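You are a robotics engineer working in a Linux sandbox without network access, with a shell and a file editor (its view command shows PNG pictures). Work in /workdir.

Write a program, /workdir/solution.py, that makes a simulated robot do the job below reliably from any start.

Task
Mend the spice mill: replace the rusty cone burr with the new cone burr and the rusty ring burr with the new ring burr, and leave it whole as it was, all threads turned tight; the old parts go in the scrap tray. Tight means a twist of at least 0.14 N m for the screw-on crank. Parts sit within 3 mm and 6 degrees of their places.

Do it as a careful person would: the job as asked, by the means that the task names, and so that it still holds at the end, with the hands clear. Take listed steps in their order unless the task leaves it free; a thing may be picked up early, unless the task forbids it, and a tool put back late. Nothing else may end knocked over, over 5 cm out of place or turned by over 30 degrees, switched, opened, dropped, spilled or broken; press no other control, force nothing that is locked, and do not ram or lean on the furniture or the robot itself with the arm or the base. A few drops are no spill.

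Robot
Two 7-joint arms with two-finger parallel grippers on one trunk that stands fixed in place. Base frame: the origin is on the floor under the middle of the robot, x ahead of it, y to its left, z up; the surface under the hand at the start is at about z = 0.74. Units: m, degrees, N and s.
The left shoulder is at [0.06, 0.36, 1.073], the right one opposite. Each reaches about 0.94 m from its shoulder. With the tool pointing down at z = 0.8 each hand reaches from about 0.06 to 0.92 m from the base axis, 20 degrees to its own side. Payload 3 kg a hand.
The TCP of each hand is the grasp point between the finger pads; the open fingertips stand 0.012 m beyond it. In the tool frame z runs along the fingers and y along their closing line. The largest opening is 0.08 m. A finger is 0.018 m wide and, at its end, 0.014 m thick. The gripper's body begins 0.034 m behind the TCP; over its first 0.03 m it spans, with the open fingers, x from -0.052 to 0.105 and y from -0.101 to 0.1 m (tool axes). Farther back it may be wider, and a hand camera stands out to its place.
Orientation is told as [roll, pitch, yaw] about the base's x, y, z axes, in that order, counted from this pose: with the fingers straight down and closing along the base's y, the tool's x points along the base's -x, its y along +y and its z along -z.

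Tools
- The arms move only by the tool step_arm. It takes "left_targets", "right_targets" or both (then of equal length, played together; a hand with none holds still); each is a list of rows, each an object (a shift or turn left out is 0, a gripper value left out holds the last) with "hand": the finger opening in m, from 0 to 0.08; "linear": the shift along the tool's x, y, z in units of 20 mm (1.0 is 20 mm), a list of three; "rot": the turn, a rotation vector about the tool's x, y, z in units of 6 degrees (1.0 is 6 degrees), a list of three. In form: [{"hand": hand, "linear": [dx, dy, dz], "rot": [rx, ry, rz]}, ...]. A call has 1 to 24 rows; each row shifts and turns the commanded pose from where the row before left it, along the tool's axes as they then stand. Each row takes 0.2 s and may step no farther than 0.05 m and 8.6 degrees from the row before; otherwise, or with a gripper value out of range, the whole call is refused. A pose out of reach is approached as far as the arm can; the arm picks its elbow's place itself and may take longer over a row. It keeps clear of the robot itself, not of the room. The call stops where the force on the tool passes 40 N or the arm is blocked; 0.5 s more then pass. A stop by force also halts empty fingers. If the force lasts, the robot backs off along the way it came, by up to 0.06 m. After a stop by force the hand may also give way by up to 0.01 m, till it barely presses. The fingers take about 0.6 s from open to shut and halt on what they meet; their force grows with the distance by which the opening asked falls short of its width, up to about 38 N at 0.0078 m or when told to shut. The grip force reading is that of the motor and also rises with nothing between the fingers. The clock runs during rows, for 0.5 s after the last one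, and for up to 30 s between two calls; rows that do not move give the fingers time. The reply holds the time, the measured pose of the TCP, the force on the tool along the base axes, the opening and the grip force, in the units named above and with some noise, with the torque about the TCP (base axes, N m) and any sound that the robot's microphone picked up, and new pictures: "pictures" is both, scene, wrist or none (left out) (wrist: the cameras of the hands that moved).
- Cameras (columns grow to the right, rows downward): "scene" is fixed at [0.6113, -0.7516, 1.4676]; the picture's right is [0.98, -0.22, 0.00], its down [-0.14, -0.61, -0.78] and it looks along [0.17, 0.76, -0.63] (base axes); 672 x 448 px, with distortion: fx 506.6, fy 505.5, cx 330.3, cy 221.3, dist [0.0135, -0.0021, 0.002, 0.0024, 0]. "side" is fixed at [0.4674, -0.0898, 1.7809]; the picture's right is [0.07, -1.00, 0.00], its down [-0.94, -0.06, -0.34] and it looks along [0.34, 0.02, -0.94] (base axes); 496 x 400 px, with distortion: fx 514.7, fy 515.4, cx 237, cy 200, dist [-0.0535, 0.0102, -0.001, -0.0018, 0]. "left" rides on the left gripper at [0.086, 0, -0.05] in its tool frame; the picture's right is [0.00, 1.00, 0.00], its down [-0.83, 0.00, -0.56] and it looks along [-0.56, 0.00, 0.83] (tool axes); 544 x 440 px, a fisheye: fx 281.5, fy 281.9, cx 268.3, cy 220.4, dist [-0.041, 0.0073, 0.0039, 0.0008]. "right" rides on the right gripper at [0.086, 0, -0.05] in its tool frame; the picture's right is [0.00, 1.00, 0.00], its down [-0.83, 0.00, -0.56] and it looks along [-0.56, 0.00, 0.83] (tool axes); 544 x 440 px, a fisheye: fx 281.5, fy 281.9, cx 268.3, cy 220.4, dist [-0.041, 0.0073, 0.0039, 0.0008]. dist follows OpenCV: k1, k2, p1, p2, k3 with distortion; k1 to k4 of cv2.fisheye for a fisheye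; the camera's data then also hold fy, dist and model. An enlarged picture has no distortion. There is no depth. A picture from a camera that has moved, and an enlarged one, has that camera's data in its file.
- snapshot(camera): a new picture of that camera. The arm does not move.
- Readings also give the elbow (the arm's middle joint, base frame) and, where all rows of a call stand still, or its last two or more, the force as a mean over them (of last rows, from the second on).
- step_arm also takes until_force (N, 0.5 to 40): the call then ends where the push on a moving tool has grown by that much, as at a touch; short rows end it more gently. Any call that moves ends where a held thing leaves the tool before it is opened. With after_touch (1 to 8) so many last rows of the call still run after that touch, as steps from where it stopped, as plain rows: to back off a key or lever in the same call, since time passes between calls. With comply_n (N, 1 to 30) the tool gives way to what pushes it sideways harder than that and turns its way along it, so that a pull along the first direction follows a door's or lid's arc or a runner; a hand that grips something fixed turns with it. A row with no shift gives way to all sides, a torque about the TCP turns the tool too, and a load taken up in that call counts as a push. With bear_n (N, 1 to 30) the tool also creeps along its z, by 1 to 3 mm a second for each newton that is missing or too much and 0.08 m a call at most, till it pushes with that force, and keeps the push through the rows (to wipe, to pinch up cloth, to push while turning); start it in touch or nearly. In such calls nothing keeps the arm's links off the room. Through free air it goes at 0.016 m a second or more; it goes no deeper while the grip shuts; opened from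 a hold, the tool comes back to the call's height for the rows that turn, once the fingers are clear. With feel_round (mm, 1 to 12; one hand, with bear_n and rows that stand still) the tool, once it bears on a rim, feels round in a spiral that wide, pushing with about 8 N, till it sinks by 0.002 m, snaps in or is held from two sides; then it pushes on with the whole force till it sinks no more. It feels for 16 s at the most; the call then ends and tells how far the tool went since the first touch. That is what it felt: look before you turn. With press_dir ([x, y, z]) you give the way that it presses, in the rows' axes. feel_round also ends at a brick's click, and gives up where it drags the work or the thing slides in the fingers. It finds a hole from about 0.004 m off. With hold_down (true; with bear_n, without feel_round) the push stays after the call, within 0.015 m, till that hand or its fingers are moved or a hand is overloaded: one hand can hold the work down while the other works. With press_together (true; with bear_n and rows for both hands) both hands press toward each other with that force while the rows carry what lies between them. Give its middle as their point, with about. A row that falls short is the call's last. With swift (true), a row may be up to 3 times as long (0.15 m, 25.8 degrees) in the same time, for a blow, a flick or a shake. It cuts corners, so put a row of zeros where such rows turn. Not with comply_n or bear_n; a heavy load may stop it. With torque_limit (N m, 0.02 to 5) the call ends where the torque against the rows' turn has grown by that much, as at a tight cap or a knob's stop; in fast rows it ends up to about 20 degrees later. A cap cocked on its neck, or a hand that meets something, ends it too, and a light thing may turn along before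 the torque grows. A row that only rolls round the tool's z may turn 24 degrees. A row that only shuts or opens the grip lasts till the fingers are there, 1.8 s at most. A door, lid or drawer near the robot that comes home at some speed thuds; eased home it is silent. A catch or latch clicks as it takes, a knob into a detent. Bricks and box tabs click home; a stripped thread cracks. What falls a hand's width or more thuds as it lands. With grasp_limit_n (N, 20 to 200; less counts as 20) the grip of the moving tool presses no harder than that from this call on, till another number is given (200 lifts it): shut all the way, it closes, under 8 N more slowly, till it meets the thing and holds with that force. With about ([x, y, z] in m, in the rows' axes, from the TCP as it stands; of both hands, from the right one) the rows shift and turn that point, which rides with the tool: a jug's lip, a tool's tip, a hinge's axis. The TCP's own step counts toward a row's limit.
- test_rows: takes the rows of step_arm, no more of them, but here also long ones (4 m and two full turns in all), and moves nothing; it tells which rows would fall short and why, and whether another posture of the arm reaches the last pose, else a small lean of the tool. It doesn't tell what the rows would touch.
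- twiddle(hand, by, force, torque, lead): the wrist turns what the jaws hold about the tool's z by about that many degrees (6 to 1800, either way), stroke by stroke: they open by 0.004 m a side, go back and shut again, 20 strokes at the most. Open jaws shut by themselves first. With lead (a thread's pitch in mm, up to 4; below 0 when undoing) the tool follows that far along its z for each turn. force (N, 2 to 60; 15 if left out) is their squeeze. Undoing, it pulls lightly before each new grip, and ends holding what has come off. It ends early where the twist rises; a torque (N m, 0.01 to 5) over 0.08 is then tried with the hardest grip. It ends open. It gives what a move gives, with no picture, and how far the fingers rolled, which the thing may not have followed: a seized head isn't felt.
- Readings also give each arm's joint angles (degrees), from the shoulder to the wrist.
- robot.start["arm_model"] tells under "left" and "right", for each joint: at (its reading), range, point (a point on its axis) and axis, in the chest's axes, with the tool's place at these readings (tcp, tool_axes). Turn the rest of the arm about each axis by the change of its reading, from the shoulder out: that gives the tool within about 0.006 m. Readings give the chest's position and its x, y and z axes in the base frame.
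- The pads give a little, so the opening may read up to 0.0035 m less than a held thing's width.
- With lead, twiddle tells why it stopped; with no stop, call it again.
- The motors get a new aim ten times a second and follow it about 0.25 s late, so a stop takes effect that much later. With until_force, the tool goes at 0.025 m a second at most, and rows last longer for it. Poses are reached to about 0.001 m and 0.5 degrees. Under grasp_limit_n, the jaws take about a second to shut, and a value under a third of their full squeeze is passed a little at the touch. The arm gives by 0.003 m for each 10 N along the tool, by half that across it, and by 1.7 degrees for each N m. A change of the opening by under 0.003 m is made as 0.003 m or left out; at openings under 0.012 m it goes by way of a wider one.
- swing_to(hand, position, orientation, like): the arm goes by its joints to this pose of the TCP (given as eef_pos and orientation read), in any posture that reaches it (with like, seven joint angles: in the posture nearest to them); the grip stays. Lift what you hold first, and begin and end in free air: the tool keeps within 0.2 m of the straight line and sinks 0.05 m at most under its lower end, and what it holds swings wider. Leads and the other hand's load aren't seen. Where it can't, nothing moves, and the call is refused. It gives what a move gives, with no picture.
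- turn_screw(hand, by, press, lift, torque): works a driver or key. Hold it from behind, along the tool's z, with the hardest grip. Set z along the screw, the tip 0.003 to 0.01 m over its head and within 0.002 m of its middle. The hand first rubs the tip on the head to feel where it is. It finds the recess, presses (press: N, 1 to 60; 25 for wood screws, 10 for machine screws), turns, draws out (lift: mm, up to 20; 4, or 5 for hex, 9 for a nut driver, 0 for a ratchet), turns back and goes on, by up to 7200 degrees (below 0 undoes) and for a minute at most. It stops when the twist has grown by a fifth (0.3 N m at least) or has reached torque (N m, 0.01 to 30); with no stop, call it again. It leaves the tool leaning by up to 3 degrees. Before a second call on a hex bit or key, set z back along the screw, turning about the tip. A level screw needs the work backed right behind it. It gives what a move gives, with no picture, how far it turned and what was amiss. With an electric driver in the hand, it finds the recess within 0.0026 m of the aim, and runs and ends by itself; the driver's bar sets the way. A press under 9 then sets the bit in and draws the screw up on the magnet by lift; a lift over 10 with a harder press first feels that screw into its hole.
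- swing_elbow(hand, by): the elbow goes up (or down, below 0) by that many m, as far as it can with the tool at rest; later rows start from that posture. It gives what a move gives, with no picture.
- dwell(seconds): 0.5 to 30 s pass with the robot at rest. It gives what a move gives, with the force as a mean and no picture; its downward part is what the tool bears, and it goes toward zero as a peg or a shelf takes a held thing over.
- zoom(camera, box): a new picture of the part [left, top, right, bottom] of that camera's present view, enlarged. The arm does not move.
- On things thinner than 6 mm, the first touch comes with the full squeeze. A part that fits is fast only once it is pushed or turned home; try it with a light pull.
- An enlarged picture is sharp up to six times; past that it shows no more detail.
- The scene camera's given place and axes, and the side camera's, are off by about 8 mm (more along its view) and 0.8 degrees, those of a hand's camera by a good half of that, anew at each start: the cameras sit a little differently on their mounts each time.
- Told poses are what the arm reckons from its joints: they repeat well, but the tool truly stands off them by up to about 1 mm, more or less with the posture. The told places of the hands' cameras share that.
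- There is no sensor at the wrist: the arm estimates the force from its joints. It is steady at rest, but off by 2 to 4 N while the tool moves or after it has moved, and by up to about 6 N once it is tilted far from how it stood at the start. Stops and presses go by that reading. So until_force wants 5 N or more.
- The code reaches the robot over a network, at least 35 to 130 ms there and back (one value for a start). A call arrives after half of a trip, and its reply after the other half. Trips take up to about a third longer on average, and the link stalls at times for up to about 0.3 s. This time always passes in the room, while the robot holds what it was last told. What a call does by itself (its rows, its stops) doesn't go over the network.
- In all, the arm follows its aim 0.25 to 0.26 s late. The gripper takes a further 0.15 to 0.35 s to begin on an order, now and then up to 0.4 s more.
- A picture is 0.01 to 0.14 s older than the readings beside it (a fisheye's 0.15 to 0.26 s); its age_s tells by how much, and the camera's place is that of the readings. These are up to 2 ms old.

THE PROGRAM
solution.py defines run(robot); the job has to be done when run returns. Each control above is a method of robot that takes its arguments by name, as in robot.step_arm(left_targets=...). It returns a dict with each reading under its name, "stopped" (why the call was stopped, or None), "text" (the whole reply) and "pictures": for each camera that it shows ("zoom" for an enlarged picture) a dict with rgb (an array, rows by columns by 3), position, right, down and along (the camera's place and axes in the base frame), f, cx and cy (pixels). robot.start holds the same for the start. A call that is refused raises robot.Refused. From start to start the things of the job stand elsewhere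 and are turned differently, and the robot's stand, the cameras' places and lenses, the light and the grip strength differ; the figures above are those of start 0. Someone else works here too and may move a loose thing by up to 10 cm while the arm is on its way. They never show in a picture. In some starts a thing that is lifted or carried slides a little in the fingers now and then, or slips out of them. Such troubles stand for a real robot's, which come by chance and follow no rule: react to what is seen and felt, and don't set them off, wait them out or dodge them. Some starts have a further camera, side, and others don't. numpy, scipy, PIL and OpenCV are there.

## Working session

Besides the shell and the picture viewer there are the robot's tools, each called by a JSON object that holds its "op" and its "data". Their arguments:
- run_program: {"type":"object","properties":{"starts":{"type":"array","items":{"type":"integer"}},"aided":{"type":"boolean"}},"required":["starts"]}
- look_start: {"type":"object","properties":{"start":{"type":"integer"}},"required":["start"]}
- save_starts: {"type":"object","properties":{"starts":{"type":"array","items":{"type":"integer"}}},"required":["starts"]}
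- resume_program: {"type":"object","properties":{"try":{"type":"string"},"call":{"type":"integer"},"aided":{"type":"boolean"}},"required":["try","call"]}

Start 0 reads:
time: 0.0
left_eef_pos: [0.5834, 0.1237, 1.2133]
left_orientation: [0.0, 0.0, 0.0]
left_contact_force: [0.0, 0.0, 0.0]
left_torque: [0.0, 0.0, 0.0]
left_gripper_width: 0.08
left_gripper_force: 0.2
left_joint angles: [18.7, 2.3, 5.7, 94.8, -0.2, 82.9, 24.5]
left_elbow: [0.1471, 0.322, 1.3849]
right_eef_pos: [0.5378, -0.3535, 1.1137]
right_orientation: [0.0, 0.0, -0.1]
right_contact_force: [0.0, 0.0, 0.0]
right_torque: [0.0, 0.0, 0.0]
right_gripper_width: 0.08
right_gripper_force: 0.0
right_joint angles: [0.9, -13.7, -0.1, 127.4, 0.0, 66.3, 0.9]
right_elbow: [0.065, -0.36, 1.4]
chest position: [-0.0, -0.0, 1.0731]
chest axes: [[1.0, 0.0, 0.0], [0.0, 1.0, 0.0], [0.0, 0.0, 1.0]]
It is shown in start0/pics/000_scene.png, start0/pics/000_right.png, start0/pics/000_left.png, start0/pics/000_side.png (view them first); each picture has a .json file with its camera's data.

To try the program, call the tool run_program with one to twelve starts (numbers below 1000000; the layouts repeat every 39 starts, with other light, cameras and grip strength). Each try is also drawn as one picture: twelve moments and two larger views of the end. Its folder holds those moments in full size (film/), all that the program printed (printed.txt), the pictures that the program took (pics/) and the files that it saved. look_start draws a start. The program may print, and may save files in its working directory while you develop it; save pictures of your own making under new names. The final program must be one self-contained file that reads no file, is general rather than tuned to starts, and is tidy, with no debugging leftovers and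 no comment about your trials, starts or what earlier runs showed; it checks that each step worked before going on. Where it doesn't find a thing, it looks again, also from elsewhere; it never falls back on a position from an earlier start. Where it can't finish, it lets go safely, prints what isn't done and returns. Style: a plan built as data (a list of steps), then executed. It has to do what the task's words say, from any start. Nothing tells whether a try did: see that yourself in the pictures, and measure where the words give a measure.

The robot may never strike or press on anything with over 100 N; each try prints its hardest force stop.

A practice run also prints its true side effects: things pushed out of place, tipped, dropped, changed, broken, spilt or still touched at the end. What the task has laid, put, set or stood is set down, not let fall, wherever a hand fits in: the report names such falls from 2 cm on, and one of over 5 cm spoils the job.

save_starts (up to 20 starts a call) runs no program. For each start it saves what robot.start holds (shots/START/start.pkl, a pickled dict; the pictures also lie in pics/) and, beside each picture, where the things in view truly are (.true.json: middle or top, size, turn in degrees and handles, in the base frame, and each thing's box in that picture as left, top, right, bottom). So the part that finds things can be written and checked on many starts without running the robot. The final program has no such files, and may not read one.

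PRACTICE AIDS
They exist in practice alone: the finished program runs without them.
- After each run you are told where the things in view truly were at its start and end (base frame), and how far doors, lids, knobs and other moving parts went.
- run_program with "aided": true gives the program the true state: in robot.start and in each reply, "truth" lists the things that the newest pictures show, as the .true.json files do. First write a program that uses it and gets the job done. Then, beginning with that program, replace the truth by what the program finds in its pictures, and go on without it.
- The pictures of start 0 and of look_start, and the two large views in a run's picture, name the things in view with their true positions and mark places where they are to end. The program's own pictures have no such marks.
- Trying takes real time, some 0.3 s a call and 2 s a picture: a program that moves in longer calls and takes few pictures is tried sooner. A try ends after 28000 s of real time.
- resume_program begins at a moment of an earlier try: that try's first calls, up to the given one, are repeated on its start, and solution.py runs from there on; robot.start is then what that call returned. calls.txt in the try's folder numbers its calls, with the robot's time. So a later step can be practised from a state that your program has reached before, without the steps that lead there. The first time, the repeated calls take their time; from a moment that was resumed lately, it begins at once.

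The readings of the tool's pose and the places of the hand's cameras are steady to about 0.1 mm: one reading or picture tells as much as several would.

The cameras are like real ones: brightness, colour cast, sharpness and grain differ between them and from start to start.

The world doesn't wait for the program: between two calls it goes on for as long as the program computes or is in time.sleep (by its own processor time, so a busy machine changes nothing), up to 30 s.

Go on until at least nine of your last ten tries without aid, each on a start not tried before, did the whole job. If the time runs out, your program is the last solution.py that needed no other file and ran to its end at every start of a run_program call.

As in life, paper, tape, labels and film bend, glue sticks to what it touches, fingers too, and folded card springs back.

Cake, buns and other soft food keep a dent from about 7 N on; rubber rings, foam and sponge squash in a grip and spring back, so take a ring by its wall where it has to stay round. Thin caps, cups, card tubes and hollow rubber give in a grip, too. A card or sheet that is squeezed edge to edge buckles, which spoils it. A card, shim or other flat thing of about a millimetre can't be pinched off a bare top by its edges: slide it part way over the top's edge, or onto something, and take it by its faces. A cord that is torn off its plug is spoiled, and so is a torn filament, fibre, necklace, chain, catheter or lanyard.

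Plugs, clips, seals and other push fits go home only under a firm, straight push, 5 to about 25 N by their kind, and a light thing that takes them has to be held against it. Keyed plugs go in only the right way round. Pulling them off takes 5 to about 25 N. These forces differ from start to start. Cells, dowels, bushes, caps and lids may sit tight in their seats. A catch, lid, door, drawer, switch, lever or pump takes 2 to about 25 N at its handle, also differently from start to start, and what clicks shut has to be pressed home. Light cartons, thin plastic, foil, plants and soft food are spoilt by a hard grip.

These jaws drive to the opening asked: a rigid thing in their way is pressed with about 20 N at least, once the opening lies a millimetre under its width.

```bash
cd /workdir; ls -laR . | head -50; for f in start0/pics/*.json; do echo $f; cat $f; echo; done; nproc; free -g; python3 --version; python3 -c "import cv2, scipy, numpy; print(cv2.__version__, scipy.__version__, numpy.__version__)"
```

```text
.:
total 16
drwxr-xr-x  4 agent agent 4096 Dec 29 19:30 .
drwxr-xr-x 22 root  root  4096 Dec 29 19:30 ..
drwxr-xr-x  2 agent agent 4096 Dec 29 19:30 pics
drwxr-xr-x  3 agent agent 4096 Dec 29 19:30 start0

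./pics:
total 8
drwxr-xr-x 2 agent agent 4096 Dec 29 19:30 .
drwxr-xr-x 4 agent agent 4096 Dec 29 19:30 ..

./start0:
total 12
drwxr-xr-x 3 agent agent 4096 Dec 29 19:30 .
drwxr-xr-x 4 agent agent 4096 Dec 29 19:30 ..
drwxr-xr-x 2 agent agent 4096 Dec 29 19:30 pics

./start0/pics:
total 1272
drwxr-xr-x 2 agent agent   4096 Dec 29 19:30 .
drwxr-xr-x 3 agent agent   4096 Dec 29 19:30 ..
-rw-r--r-- 1 agent agent    271 Jan  1  1970 000_left.json
-rw-r--r-- 1 agent agent 324534 Jan  1  1970 000_left.png
-rw-r--r-- 1 agent agent    272 Jan  1  1970 000_right.json
-rw-r--r-- 1 agent agent 265641 Jan  1  1970 000_right.png
-rw-r--r-- 1 agent agent    273 Jan  1  1970 000_scene.json
-rw-r--r-- 1 agent agent 365211 Jan  1  1970 000_scene.png
-rw-r--r-- 1 agent agent    276 Jan  1  1970 000_side.json
-rw-r--r-- 1 agent agent 315291 Jan  1  1970 000_side.png
start0/pics/000_left.json
{"position": [0.4965, 0.1238, 1.2644], "right": [0.0011, 1.0, 0.0002], "down": [0.8265, -0.0011, 0.5629], "along": [0.5629, -0.0004, -0.8265], "f": 281.5, "cx": 268.3, "cy": 220.4, "fy": 281.9, "dist": [-0.041, 0.0073, 0.0039, 0.0008], "model": "fisheye", "age_s": 0.234}
start0/pics/000_right.json
{"position": [0.4519, -0.3534, 1.1644], "right": [0.0023, 1.0, 0.0008], "down": [0.8267, -0.0024, 0.5625], "along": [0.5625, -0.0006, -0.8267], "f": 281.5, "cx": 268.3, "cy": 220.4, "fy": 281.9, "dist": [-0.041, 0.0073, 0.0039, 0.0008], "model": "fisheye", "age_s": 0.236}
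start0/pics/000_scene.json
{"position": [0.6113, -0.7516, 1.4676], "right": [0.9755, -0.22, 0.0], "down": [-0.1377, -0.6107, -0.7798], "along": [0.1715, 0.7607, -0.626], "f": 506.6, "cx": 330.3, "cy": 221.3, "fy": 505.5, "dist": [0.0135, -0.0021, 0.002, 0.0024, 0], "model": "radial", "age_s": 0.089}
start0/pics/000_side.json
{"position": [0.4674, -0.0898, 1.7809], "right": [0.0669, -0.9978, 0.0], "down": [-0.9398, -0.063, -0.3358], "along": [0.335, 0.0225, -0.9419], "f": 514.7, "cx": 237.0, "cy": 200.0, "fy": 515.4, "dist": [-0.0535, 0.0102, -0.001, -0.0018, 0], "model": "radial", "age_s": 0.071}
2
               total        used        free      shared  buff/cache   available
Mem:               3           0           3           0           0           3
Swap:              0           0           0
Python 3.13.15
4.12.0 1.16.1 2.3.5
```

View /workdir/start0/pics/000_scene.png

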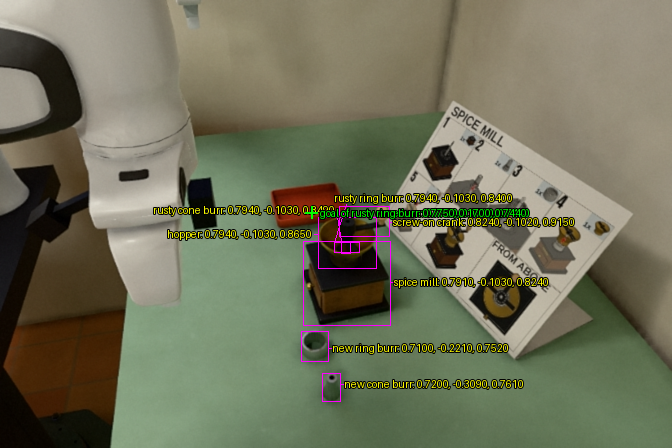

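View /workdir/start0/pics/000_right.png

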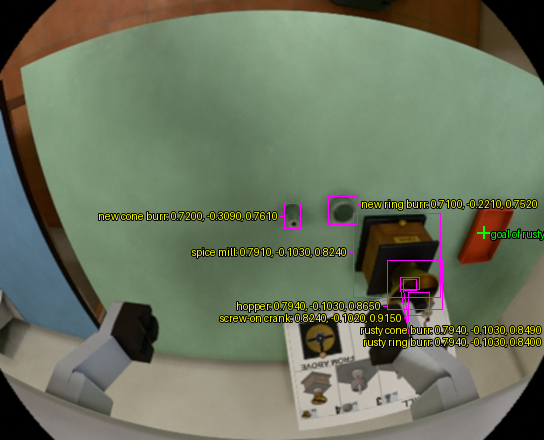

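View /workdir/start0/pics/000_left.png

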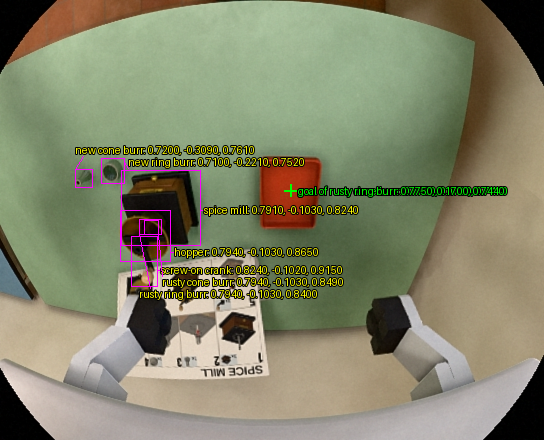

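View /workdir/start0/pics/000_side.png

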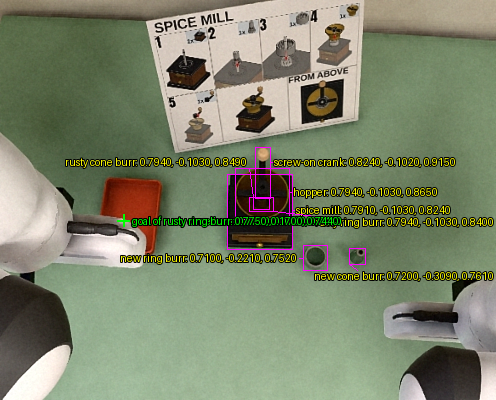

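{"op": "save_starts", "data": {"starts": [0,1,2,3,4,5,6,7,8,9,10,11,12,13,14,15,16,17,18,19]}}

```text
shots/0: start.pkl, pics/000_scene.true.json, pics/000_right.true.json, pics/000_left.true.json, pics/000_side.true.json
shots/1: start.pkl, pics/000_scene.true.json, pics/000_right.true.json, pics/000_left.true.json, pics/000_side.true.json
shots/2: start.pkl, pics/000_scene.true.json, pics/000_right.true.json, pics/000_left.true.json, pics/000_side.true.json
shots/3: start.pkl, pics/000_scene.true.json, pics/000_right.true.json, pics/000_left.true.json, pics/000_side.true.json
shots/4: start.pkl, pics/000_scene.true.json, pics/000_right.true.json, pics/000_left.true.json, pics/000_side.true.json
shots/5: start.pkl, pics/000_scene.true.json, pics/000_right.true.json, pics/000_left.true.json, pics/000_side.true.json
shots/6: start.pkl, pics/000_scene.true.json, pics/000_right.true.json, pics/000_left.true.json, pics/000_side.true.json
shots/7: start.pkl, pics/000_scene.true.json, pics/000_right.true.json, pics/000_left.true.json, pics/000_side.true.json
shots/8: start.pkl, pics/000_scene.true.json, pics/000_right.true.json, pics/000_left.true.json, pics/000_side.true.json
shots/9: start.pkl, pics/000_scene.true.json, pics/000_right.true.json, pics/000_left.true.json, pics/000_side.true.json
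shots/10: start.pkl, pics/000_scene.true.json, pics/000_right.true.json, pics/000_left.true.json, pics/000_side.true.json
shots/11: start.pkl, pics/000_scene.true.json, pics/000_right.true.json, pics/000_left.true.json, pics/000_side.true.json
shots/12: start.pkl, pics/000_scene.true.json, pics/000_right.true.json, pics/000_left.true.json, pics/000_side.true.json
shots/13: start.pkl, pics/000_scene.true.json, pics/000_right.true.json, pics/000_left.true.json, pics/000_side.true.json
shots/14: start.pkl, pics/000_scene.true.json, pics/000_right.true.json, pics/000_left.true.json, pics/000_side.true.json
shots/15: start.pkl, pics/000_scene.true.json, pics/000_right.true.json, pics/000_left.true.json, pics/000_side.true.json
shots/16: start.pkl, pics/000_scene.true.json, pics/000_right.true.json, pics/000_left.true.json, pics/000_side.true.json
shots/17: start.pkl, pics/000_scene.true.json, pics/000_right.true.json, pics/000_left.true.json, pics/000_side.true.json
shots/18: start.pkl, pics/000_scene.true.json, pics/000_right.true.json, pics/000_left.true.json, pics/000_side.true.json
shots/19: start.pkl, pics/000_scene.true.json, pics/000_right.true.json, pics/000_left.true.json, pics/000_side.true.json
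```

```bash
cd /workdir; cat > solution.py <<'EOF'
import numpy as np, cv2, pickle
def save(name, p):
    cv2.imwrite(name+'.png', cv2.cvtColor(np.asarray(p['rgb']), cv2.COLOR_RGB2BGR))
def run(robot):
    s = robot.start
    for k,v in s.items():
        if k!='pictures': print(k, v)
    print([a for a in dir(robot) if not a.startswith('_')])
    for n,(cam,box) in enumerate([('side',[140,0,370,160]),('side',[150,20,260,95]),('side',[255,0,365,75]),('side',[160,80,280,155]),('side',[270,60,370,135]),('side',[210,135,320,260]),('side',[295,230,375,285]),('scene',[290,190,420,330]),('scene',[280,320,370,410]),('scene',[400,90,640,360])]):
        r = robot.zoom(camera=cam, box=box)
        p = r['pictures']['zoom']
        print({k:v for k,v in p.items() if k!='rgb'}, p['rgb'].shape)
        print(r['text'])
EOF
```

```text
(no output)
```

{"op": "run_program", "data": {"starts": [0], "aided": true}}

```text
start 0: the program ran to its end; ended at 1 s after 10 calls; force stops 0; side effects: none; picture: runs/002_start0/film.png
truly, at the start (base frame, m): spice mill middle [0.791, -0.103, 0.824], turned -87.0 degrees; new cone burr middle [0.72, -0.309, 0.761], turned 37.0 degrees; new ring burr middle [0.71, -0.221, 0.752], turned -17.0 degrees; hopper middle [0.794, -0.103, 0.865], turned -87.0 degrees; screw-on crank middle [0.824, -0.102, 0.915], turned -87.0 degrees; rusty cone burr middle [0.794, -0.103, 0.849], turned -87.0 degrees; rusty ring burr middle [0.794, -0.103, 0.84], turned -87.0 degrees; scrap top [0.775, 0.17, 0.744], turned -90.0 degrees
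truly, at the end (base frame, m): spice mill middle [0.791, -0.103, 0.824], turned -87.0 degrees; new cone burr middle [0.72, -0.309, 0.761], turned 37.0 degrees; new ring burr middle [0.71, -0.221, 0.752], turned -17.0 degrees; hopper middle [0.794, -0.103, 0.865], turned -87.0 degrees; screw-on crank middle [0.824, -0.102, 0.915], turned -87.0 degrees; rusty cone burr middle [0.794, -0.103, 0.849], turned -87.0 degrees; rusty ring burr middle [0.794, -0.103, 0.84], turned -87.0 degrees; scrap top [0.775, 0.17, 0.744], turned -90.0 degrees
f': 2307.8, 'cx': 391.8, 'cy': 837.9, 'age_s': 0.088} (394, 496, 3)
4.48 times; it has an f, cx and cy of its own
{'position': array([ 0.4674, -0.0898,  1.7809]), 'right': array([ 0.0669, -0.9978,  0.    ]), 'down': array([-0.9398, -0.063 , -0.3358]), 'along': array([ 0.335 ,  0.0225, -0.9419]), 'f': 2288.3, 'cx': -80.5, 'cy': 923.9, 'age_s': 0.095} (394, 496, 3)
4.45 times; it has an f, cx and cy of its own
{'position': array([ 0.4674, -0.0898,  1.7809]), 'right': array([ 0.0669, -0.9978,  0.    ]), 'down': array([-0.9398, -0.063 , -0.3358]), 'along': array([ 0.335 ,  0.0225, -0.9419]), 'f': 2121.1, 'cx': 317.9, 'cy': 537.4, 'age_s': 0.068} (394, 496, 3)
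4.12 times; it has an f, cx and cy of its own
{'position': array([ 0.4674, -0.0898,  1.7809]), 'right': array([ 0.0669, -0.9978,  0.    ]), 'down': array([-0.9398, -0.063 , -0.3358]), 'along': array([ 0.335 ,  0.0225, -0.9419]), 'f': 2523.9, 'cx': -162.1, 'cy': 701.6, 'age_s': 0.098} (394, 496, 3)
4.90 times; it has an f, cx and cy of its own
{'position': array([ 0.4674, -0.0898,  1.7809]), 'right': array([ 0.0669, -0.9978,  0.    ]), 'down': array([-0.9398, -0.063 , -0.3358]), 'along': array([ 0.335 ,  0.0225, -0.9419]), 'f': 1621.6, 'cx': 159.1, 'cy': 204.8, 'age_s': 0.082} (394, 496, 3)
3.15 times; it has an f, cx and cy of its own
{'position': array([ 0.4674, -0.0898,  1.7809]), 'right': array([ 0.0669, -0.9978,  0.    ]), 'down': array([-0.9398, -0.063 , -0.3358]), 'along': array([ 0.335 ,  0.0225, -0.9419]), 'f': 3154.8, 'cx': -356.4, 'cy': -157.2, 'age_s': 0.089} (394, 496, 3)
6.13 times; it has an f, cx and cy of its own
{'position': array([ 0.6113, -0.7516,  1.4676]), 'right': array([ 0.9755, -0.22  ,  0.    ]), 'down': array([-0.1377, -0.6107, -0.7798]), 'along': array([ 0.1715,  0.7607, -0.626 ]), 'f': 1619.2, 'cx': 257.1, 'cy': 100.3, 'age_s': 0.09} (448, 672, 3)
3.20 times; it has an f, cx and cy of its own
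{'position': array([ 0.6113, -0.7516,  1.4676]), 'right': array([ 0.9755, -0.22  ,  0.    ]), 'down': array([-0.1377, -0.6107, -0.7798]), 'along': array([ 0.1715,  0.7607, -0.626 ]), 'f': 2531.1, 'cx': 362.8, 'cy': -493.4, 'age_s': 0.087} (448, 672, 3)
5.00 times; it has an f, cx and cy of its own
{'position': array([ 0.6113, -0.7516,  1.4676]), 'right': array([ 0.9755, -0.22  ,  0.    ]), 'down': array([-0.1377, -0.6107, -0.7798]), 'along': array([ 0.1715,  0.7607, -0.626 ]), 'f': 840.4, 'cx': 108.1, 'cy': 218.2, 'age_s': 0.094} (448, 672, 3)
1.66 times; it has an f, cx and cy of its own
```

```bash
cd /workdir; ls -R runs | head -60; head -c 7000 runs/002_start0/printed.txt; cat shots/0/pics/000_side.true.json
```

```text
runs:
002_start0

runs/002_start0:
calls.txt
film
film.png
pics
printed.txt
solution.py

runs/002_start0/film:
00_0s.png
01_0s.png
02_0s.png
03_0s.png
04_0s.png
05_0s.png
06_1s.png
07_1s.png
08_1s.png
09_1s.png
10_1s.png
11_1s.png

runs/002_start0/pics:
000_left.json
000_left.png
000_right.json
000_right.png
000_scene.json
000_scene.png
000_side.json
000_side.png
001_zoom.json
001_zoom.png
002_zoom.json
002_zoom.png
003_zoom.json
003_zoom.png
004_zoom.json
004_zoom.png
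005_zoom.json
005_zoom.png
006_zoom.json
006_zoom.png
007_zoom.json
007_zoom.png
008_zoom.json
008_zoom.png
009_zoom.json
009_zoom.png
010_zoom.json
010_zoom.png
stopped None
text time: 0.0
left_eef_pos: [0.5834, 0.1237, 1.2133]
left_orientation: [0.0, 0.0, 0.0]
left_contact_force: [0.0, 0.0, 0.0]
left_torque: [0.0, 0.0, 0.0]
left_gripper_width: 0.08
left_gripper_force: 0.2
left_joint angles: [18.7, 2.3, 5.7, 94.8, -0.2, 82.9, 24.5]
left_elbow: [0.1471, 0.322, 1.3849]
right_eef_pos: [0.5378, -0.3535, 1.1137]
right_orientation: [0.0, 0.0, -0.1]
right_contact_force: [0.0, 0.0, 0.0]
right_torque: [0.0, 0.0, 0.0]
right_gripper_width: 0.08
right_gripper_force: 0.0
right_joint angles: [0.9, -13.7, -0.1, 127.4, 0.0, 66.3, 0.9]
right_elbow: [0.065, -0.36, 1.4]
chest position: [-0.0, -0.0, 1.0731]
chest axes: [[1.0, 0.0, 0.0], [0.0, 1.0, 0.0], [0.0, 0.0, 1.0]]
time 0.0
left_eef_pos [0.5834, 0.1237, 1.2133]
left_orientation [0.0, 0.0, 0.0]
left_contact_force [0.0, 0.0, 0.0]
left_torque [0.0, 0.0, 0.0]
left_gripper_width 0.08
left_gripper_force 0.2
left_joint angles [18.7, 2.3, 5.7, 94.8, -0.2, 82.9, 24.5]
left_elbow [0.1471, 0.322, 1.3849]
right_eef_pos [0.5378, -0.3535, 1.1137]
right_orientation [0.0, 0.0, -0.1]
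right_contact_force [0.0, 0.0, 0.0]
right_torque [0.0, 0.0, 0.0]
right_gripper_width 0.08
right_gripper_force 0.0
right_joint angles [0.9, -13.7, -0.1, 127.4, 0.0, 66.3, 0.9]
right_elbow [0.065, -0.36, 1.4]
chest position [-0.0, -0.0, 1.0731]
chest axes [[1.0, 0.0, 0.0], [0.0, 1.0, 0.0], [0.0, 0.0, 1.0]]
truth [{'name': 'spice mill', 'centre': [0.791, -0.103, 0.824], 'size': [0.136, 0.142, 0.168], 'yaw': -87.0, 'tilt': 0, 'foot_top_z': [0.74, 0.908]}, {'name': 'new cone burr', 'centre': [0.72, -0.309, 0.761], 'size': [0.029, 0.028, 0.042], 'yaw': 37.0, 'tilt': 0, 'foot_top_z': [0.74, 0.782]}, {'name': 'new ring burr', 'centre': [0.71, -0.221, 0.752], 'size': [0.046, 0.046, 0.024], 'yaw': -17.0, 'tilt': 0, 'foot_top_z': [0.74, 0.764]}, {'name': 'hopper', 'centre': [0.794, -0.103, 0.865], 'size': [0.103, 0.103, 0.062], 'yaw': -87.0, 'tilt': 0, 'foot_top_z': [0.834, 0.896]}, {'name': 'screw-on crank', 'centre': [0.824, -0.102, 0.915], 'size': [0.028, 0.089, 0.038], 'yaw': -87.0, 'tilt': 0, 'foot_top_z': [0.896, 0.934]}, {'name': 'rusty cone burr', 'centre': [0.794, -0.103, 0.849], 'size': [0.029, 0.028, 0.042], 'yaw': -87.0, 'tilt': 0, 'foot_top_z': [0.828, 0.87]}, {'name': 'rusty ring burr', 'centre': [0.794, -0.103, 0.84], 'size': [0.046, 0.046, 0.024], 'yaw': -87.0, 'tilt': 0, 'foot_top_z': [0.828, 0.852]}, {'name': 'scrap', 'top': [0.775, 0.17, 0.744], 'size': [0.112, 0.152], 'yaw': -90.0}]
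arm_model {'left': {'at': [18.75, 2.27, 5.69, 94.77, -0.23, 82.95, 24.45], 'range': [[-164.0, 164.0], [-99.0, 99.0], [-164.0, 164.0], [6.0, 174.0], [-164.0, 164.0], [-33.0, 179.0], [-209.0, 119.0]], 'point': [[0.06, 0.36, 0.0], [0.06, 0.36, 0.0], [0.0719, 0.356, 0.3158], [0.1469, 0.3219, 0.3125], [0.5032, 0.1602, 0.3474], [0.5032, 0.1602, 0.3474], [0.5833, 0.1237, 0.2404]], 'axis': [[0.0, 0.0, -1.0], [0.3214, 0.947, 0.0], [-0.0376, 0.0128, -0.9992], [0.4136, 0.9105, -0.0039], [-0.9034, 0.4109, 0.1224], [0.414, 0.9103, 0.0001], [-0.0003, 0.0001, 1.0]], 'slides': [False, False, False, False, False, False, False], 'tcp': [0.5833, 0.1237, 0.1404], 'tool_axes': [[-1.0, 0.0001, -0.0003], [0.0001, 1.0, -0.0001], [0.0003, -0.0001, -1.0]]}, 'right': {'at': [0.86, -13.74, -0.07, 127.45, 0.01, 66.29, 0.85], 'range': [[-164.0, 164.0], [-99.0, 99.0], [-164.0, 164.0], [6.0, 174.0], [-164.0, 164.0], [-33.0, 179.0], [-209.0, 119.0]], 'point': [[0.06, -0.36, 0.0], [0.06, -0.36, 0.0], [-0.0151, -0.3611, 0.307], [0.0651, -0.36, 0.3266], [0.4498, -0.3547, 0.2477], [0.4498, -0.3547, 0.2477], [0.5378, -0.3534, 0.1407]], 'axis': [[0.0, 0.0, 1.0], [-0.0149, 0.9999, 0.0], [-0.2375, -0.0035, 0.9714], [-0.0138, 0.9999, 0.0003], [0.9155, 0.0128, -0.402], [-0.0138, 0.9999, 0.0004], [0.0, 0.0004, -1.0]], 'slides': [False, False, False, False, False, False, False], 'tcp': [0.5378, -0.3534, 0.0407], 'tool_axes': [[-1.0, 0.0012, 0.0], [0.0012, 1.0, 0.0004], [0.0, 0.0004, -1.0]]}}
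['Refused', 'start']
{'position': array([ 0.4674, -0.0898,  1.7809]), 'right': array([ 0.0669, -0.9978,  0.    ]), 'down': array([-0.9398, -0.063 , -0.3358]), 'along': array([ 0.335 ,  0.0225, -0.9419]), 'f': 1098.4, 'cx': 208.3, 'cy': 451.6, 'age_s': 0.071} (394, 496, 3)
2.13 times; it has an f, cx and cy of its own
{'position': array([ 0.4674, -0.0898,  1.7809]), 'right': array([ 0.0669, -0.9978,  0.    ]), 'down': array([-0.9398, -0.063 , -0.3358]), 'along': array([ 0.335 ,  0.0225, -0.9419]), 'f': 2307.8, 'cx': 391.8, 'cy': 837.9, 'age_s': 0.088} (394, 496, 3)
4.48 times; it has an f, cx and cy of its own
{'position': array([ 0.4674, -0.0898,  1.7809]), 'right': array([ 0.0669, -0.9978,  0.    ]), 'down': array([-0.9398, -0.063 , -0.3358]), 'along': array([ 0.335 ,  0.0225, -0.9419]), 'f': 2288.3, 'cx': -80.5, 'cy': 923.9, 'age_s': 0.095} (394, 496, 3)
4.45 times; it has an f, cx and cy of its own
{'position': array([ 0.4674, -0.0898,  1.7809]), 'right': array([ 0.0669, -0.9978,  0.    ]), 'down': array([-0.9398, -0.063 , -0.3358]), 'along': array([ 0.335 ,  0.0225, -0.9419]), 'f': 2121.1, 'cx': 317.9, 'cy': 537.4, 'age_s': 0.068} (394, 496, 3)
4.12 times; it has an f, cx and cy of its own
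{'position': array([ 0.4674, -0.0898,  1.7809]), 'right': array([ 0.0669, -0.9978,  0.    ]), 'down': array([-0.9398, -0.063 , -0.3358]), 'along': array([ 0.335 ,  0.0225, -0.9419]), 'f': 2523.9, 'cx': -162.1, 'cy': 701.6, 'age_s': 0.098} (394, 496, 3)
4.90 times; it has an f, cx and cy of its own
{'position': array([ 0.4674, -0.0898,  1.7809]), 'right': array([ 0.0669, -0.9978,  0.    ]), 'down': array([-0.9398, -0.063 , -0.3358]), 'along': array([ 0.335 ,  0.0225, -0.9419]), 'f': 1621.6, 'cx': 159.1, 'cy': 204.8, 'age_s': 0.082} (394, 496, 3)
3.15 times; it has an f, cx and cy of its own
{'position': array([ 0.4674, -0.0898,  1.7809]), 'right': array([ 0.0669, -0.9978,  0.    ]), 'down': array([-0.9398, -0.063 , -0.3358]), 'along': array([ 0.335 ,  0.0225, -0.9419]), 'f': 3154.8, 'cx': -356.4, 'cy': -157.2, 'age_s': 0.089} (394, 496, 3)
6.13 times; it has an f, cx and cy of its own
{'position': array([ 0.6113, -0.7516,  1.4676]), 'right': array([ 0.9755, -0.22  ,  0.    ]), 'down': array([-0.1377, -0.6107, -0.7798]), 'along': array([ 0.1715,  0.7607, -0.626 ]), 'f': 1619.2, 'cx': 257.1, 'cy': 100.3, 'age_s': 0.09} (448, 672, 3)
3.20 times; it has an f, cx and cy of its own
{'position': array([ 0.6113, -0.7516,  1.4676]), 'right': array([ 0.9755, -0.22  ,  0.    ]), 'down': array([-0.1377, -0.6107, -0.7798]), 'along': array([ 0.1715,  0.7607, -0.626 ]), 'f': 2531.1, 'cx': 362.8, 'cy': -493.4, 'age_s': 0.087} (448, 672, 3)
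5.00 times; it has an f, cx and cy of its own
{'position': array([ 0.6113, -0.7516,  1.4676]), 'right': array([ 0.9755, -0.22  ,  0.    ]), 'down': array([-0.1377, -0.6107, -0.7798]), 'along': array([ 0.1715,  0.7607, -0.626 ]), 'f': 840.4, 'cx': 108.1, 'cy': 218.2, 'age_s': 0.094} (448, 672, 3)
1.66 times; it has an f, cx and cy of its own
{"time_s": 0.0, "things": [{"name": "spice mill", "centre": [0.791, -0.103, 0.824], "size": [0.136, 0.142, 0.168], "yaw": -87.0, "tilt": 0, "foot_top_z": [0.74, 0.908], "box": [227, 174, 292, 249]}, {"name": "new cone burr", "centre": [0.72, -0.309, 0.761], "size": [0.029, 0.028, 0.042], "yaw": 37.0, "tilt": 0, "foot_top_z": [0.74, 0.782], "box": [349, 248, 365, 264]}, {"name": "new ring burr", "centre": [0.71, -0.221, 0.752], "size": [0.046, 0.046, 0.024], "yaw": -17.0, "tilt": 0, "foot_top_z": [0.74, 0.764], "box": [303, 245, 327, 270]}, {"name": "hopper", "centre": [0.794, -0.103, 0.865], "size": [0.103, 0.103, 0.062], "yaw": -87.0, "tilt": 0, "foot_top_z": [0.834, 0.896], "box": [235, 168, 289, 219]}, {"name": "screw-on crank", "centre": [0.824, -0.102, 0.915], "size": [0.028, 0.089, 0.038], "yaw": -87.0, "tilt": 0, "foot_top_z": [0.896, 0.934], "box": [255, 147, 270, 198]}, {"name": "rusty cone burr", "centre": [0.794, -0.103, 0.849], "size": [0.029, 0.028, 0.042], "yaw": -87.0, "tilt": 0, "foot_top_z": [0.828, 0.87], "box": [253, 197, 269, 209]}, {"name": "rusty ring burr", "centre": [0.794, -0.103, 0.84], "size": [0.046, 0.046, 0.024], "yaw": -87.0, "tilt": 0, "foot_top_z": [0.828, 0.852], "box": [249, 197, 273, 211]}, {"name": "scrap", "top": [0.775, 0.17, 0.744], "size": [0.112, 0.152], "yaw": -90.0}]}
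```

```bash
cd /workdir; cat > mont.py <<'EOF'
import sys, cv2, numpy as np
def mont(files, out, cols=3, w=None, labels=True):
    ims=[cv2.imread(f) if isinstance(f,str) else f for f in files]
    W=w or max(i.shape[1] for i in ims)
    ims=[cv2.resize(i,(W,int(i.shape[0]*W/i.shape[1])),interpolation=cv2.INTER_AREA if W<i.shape[1] else cv2.INTER_CUBIC) for i in ims]
    H=max(i.shape[0] for i in ims)
    rows=(len(ims)+cols-1)//cols
    M=np.zeros((rows*H,cols*W,3),np.uint8)
    for k,i in enumerate(ims):
        if labels and isinstance(files[k],str):
            cv2.putText(i,'/'.join(files[k].split('/')[-3:]).replace('/pics','').replace('.png',''),(3,14),0,0.45,(0,255,255),1)
        M[k//cols*H:k//cols*H+i.shape[0],k%cols*W:(k%cols+1)*W]=i
    cv2.imwrite(out,M)
if __name__=='__main__':
    mont(sys.argv[4:],sys.argv[1],int(sys.argv[2]),int(sys.argv[3]) or None)
EOF
python3 mont.py m1.png 3 600 runs/002_start0/pics/00[1-6]_zoom.png; python3 mont.py m2.png 2 800 runs/002_start0/pics/00[7-9]_zoom.png runs/002_start0/pics/010_zoom.png
```

```text
(no output)
```

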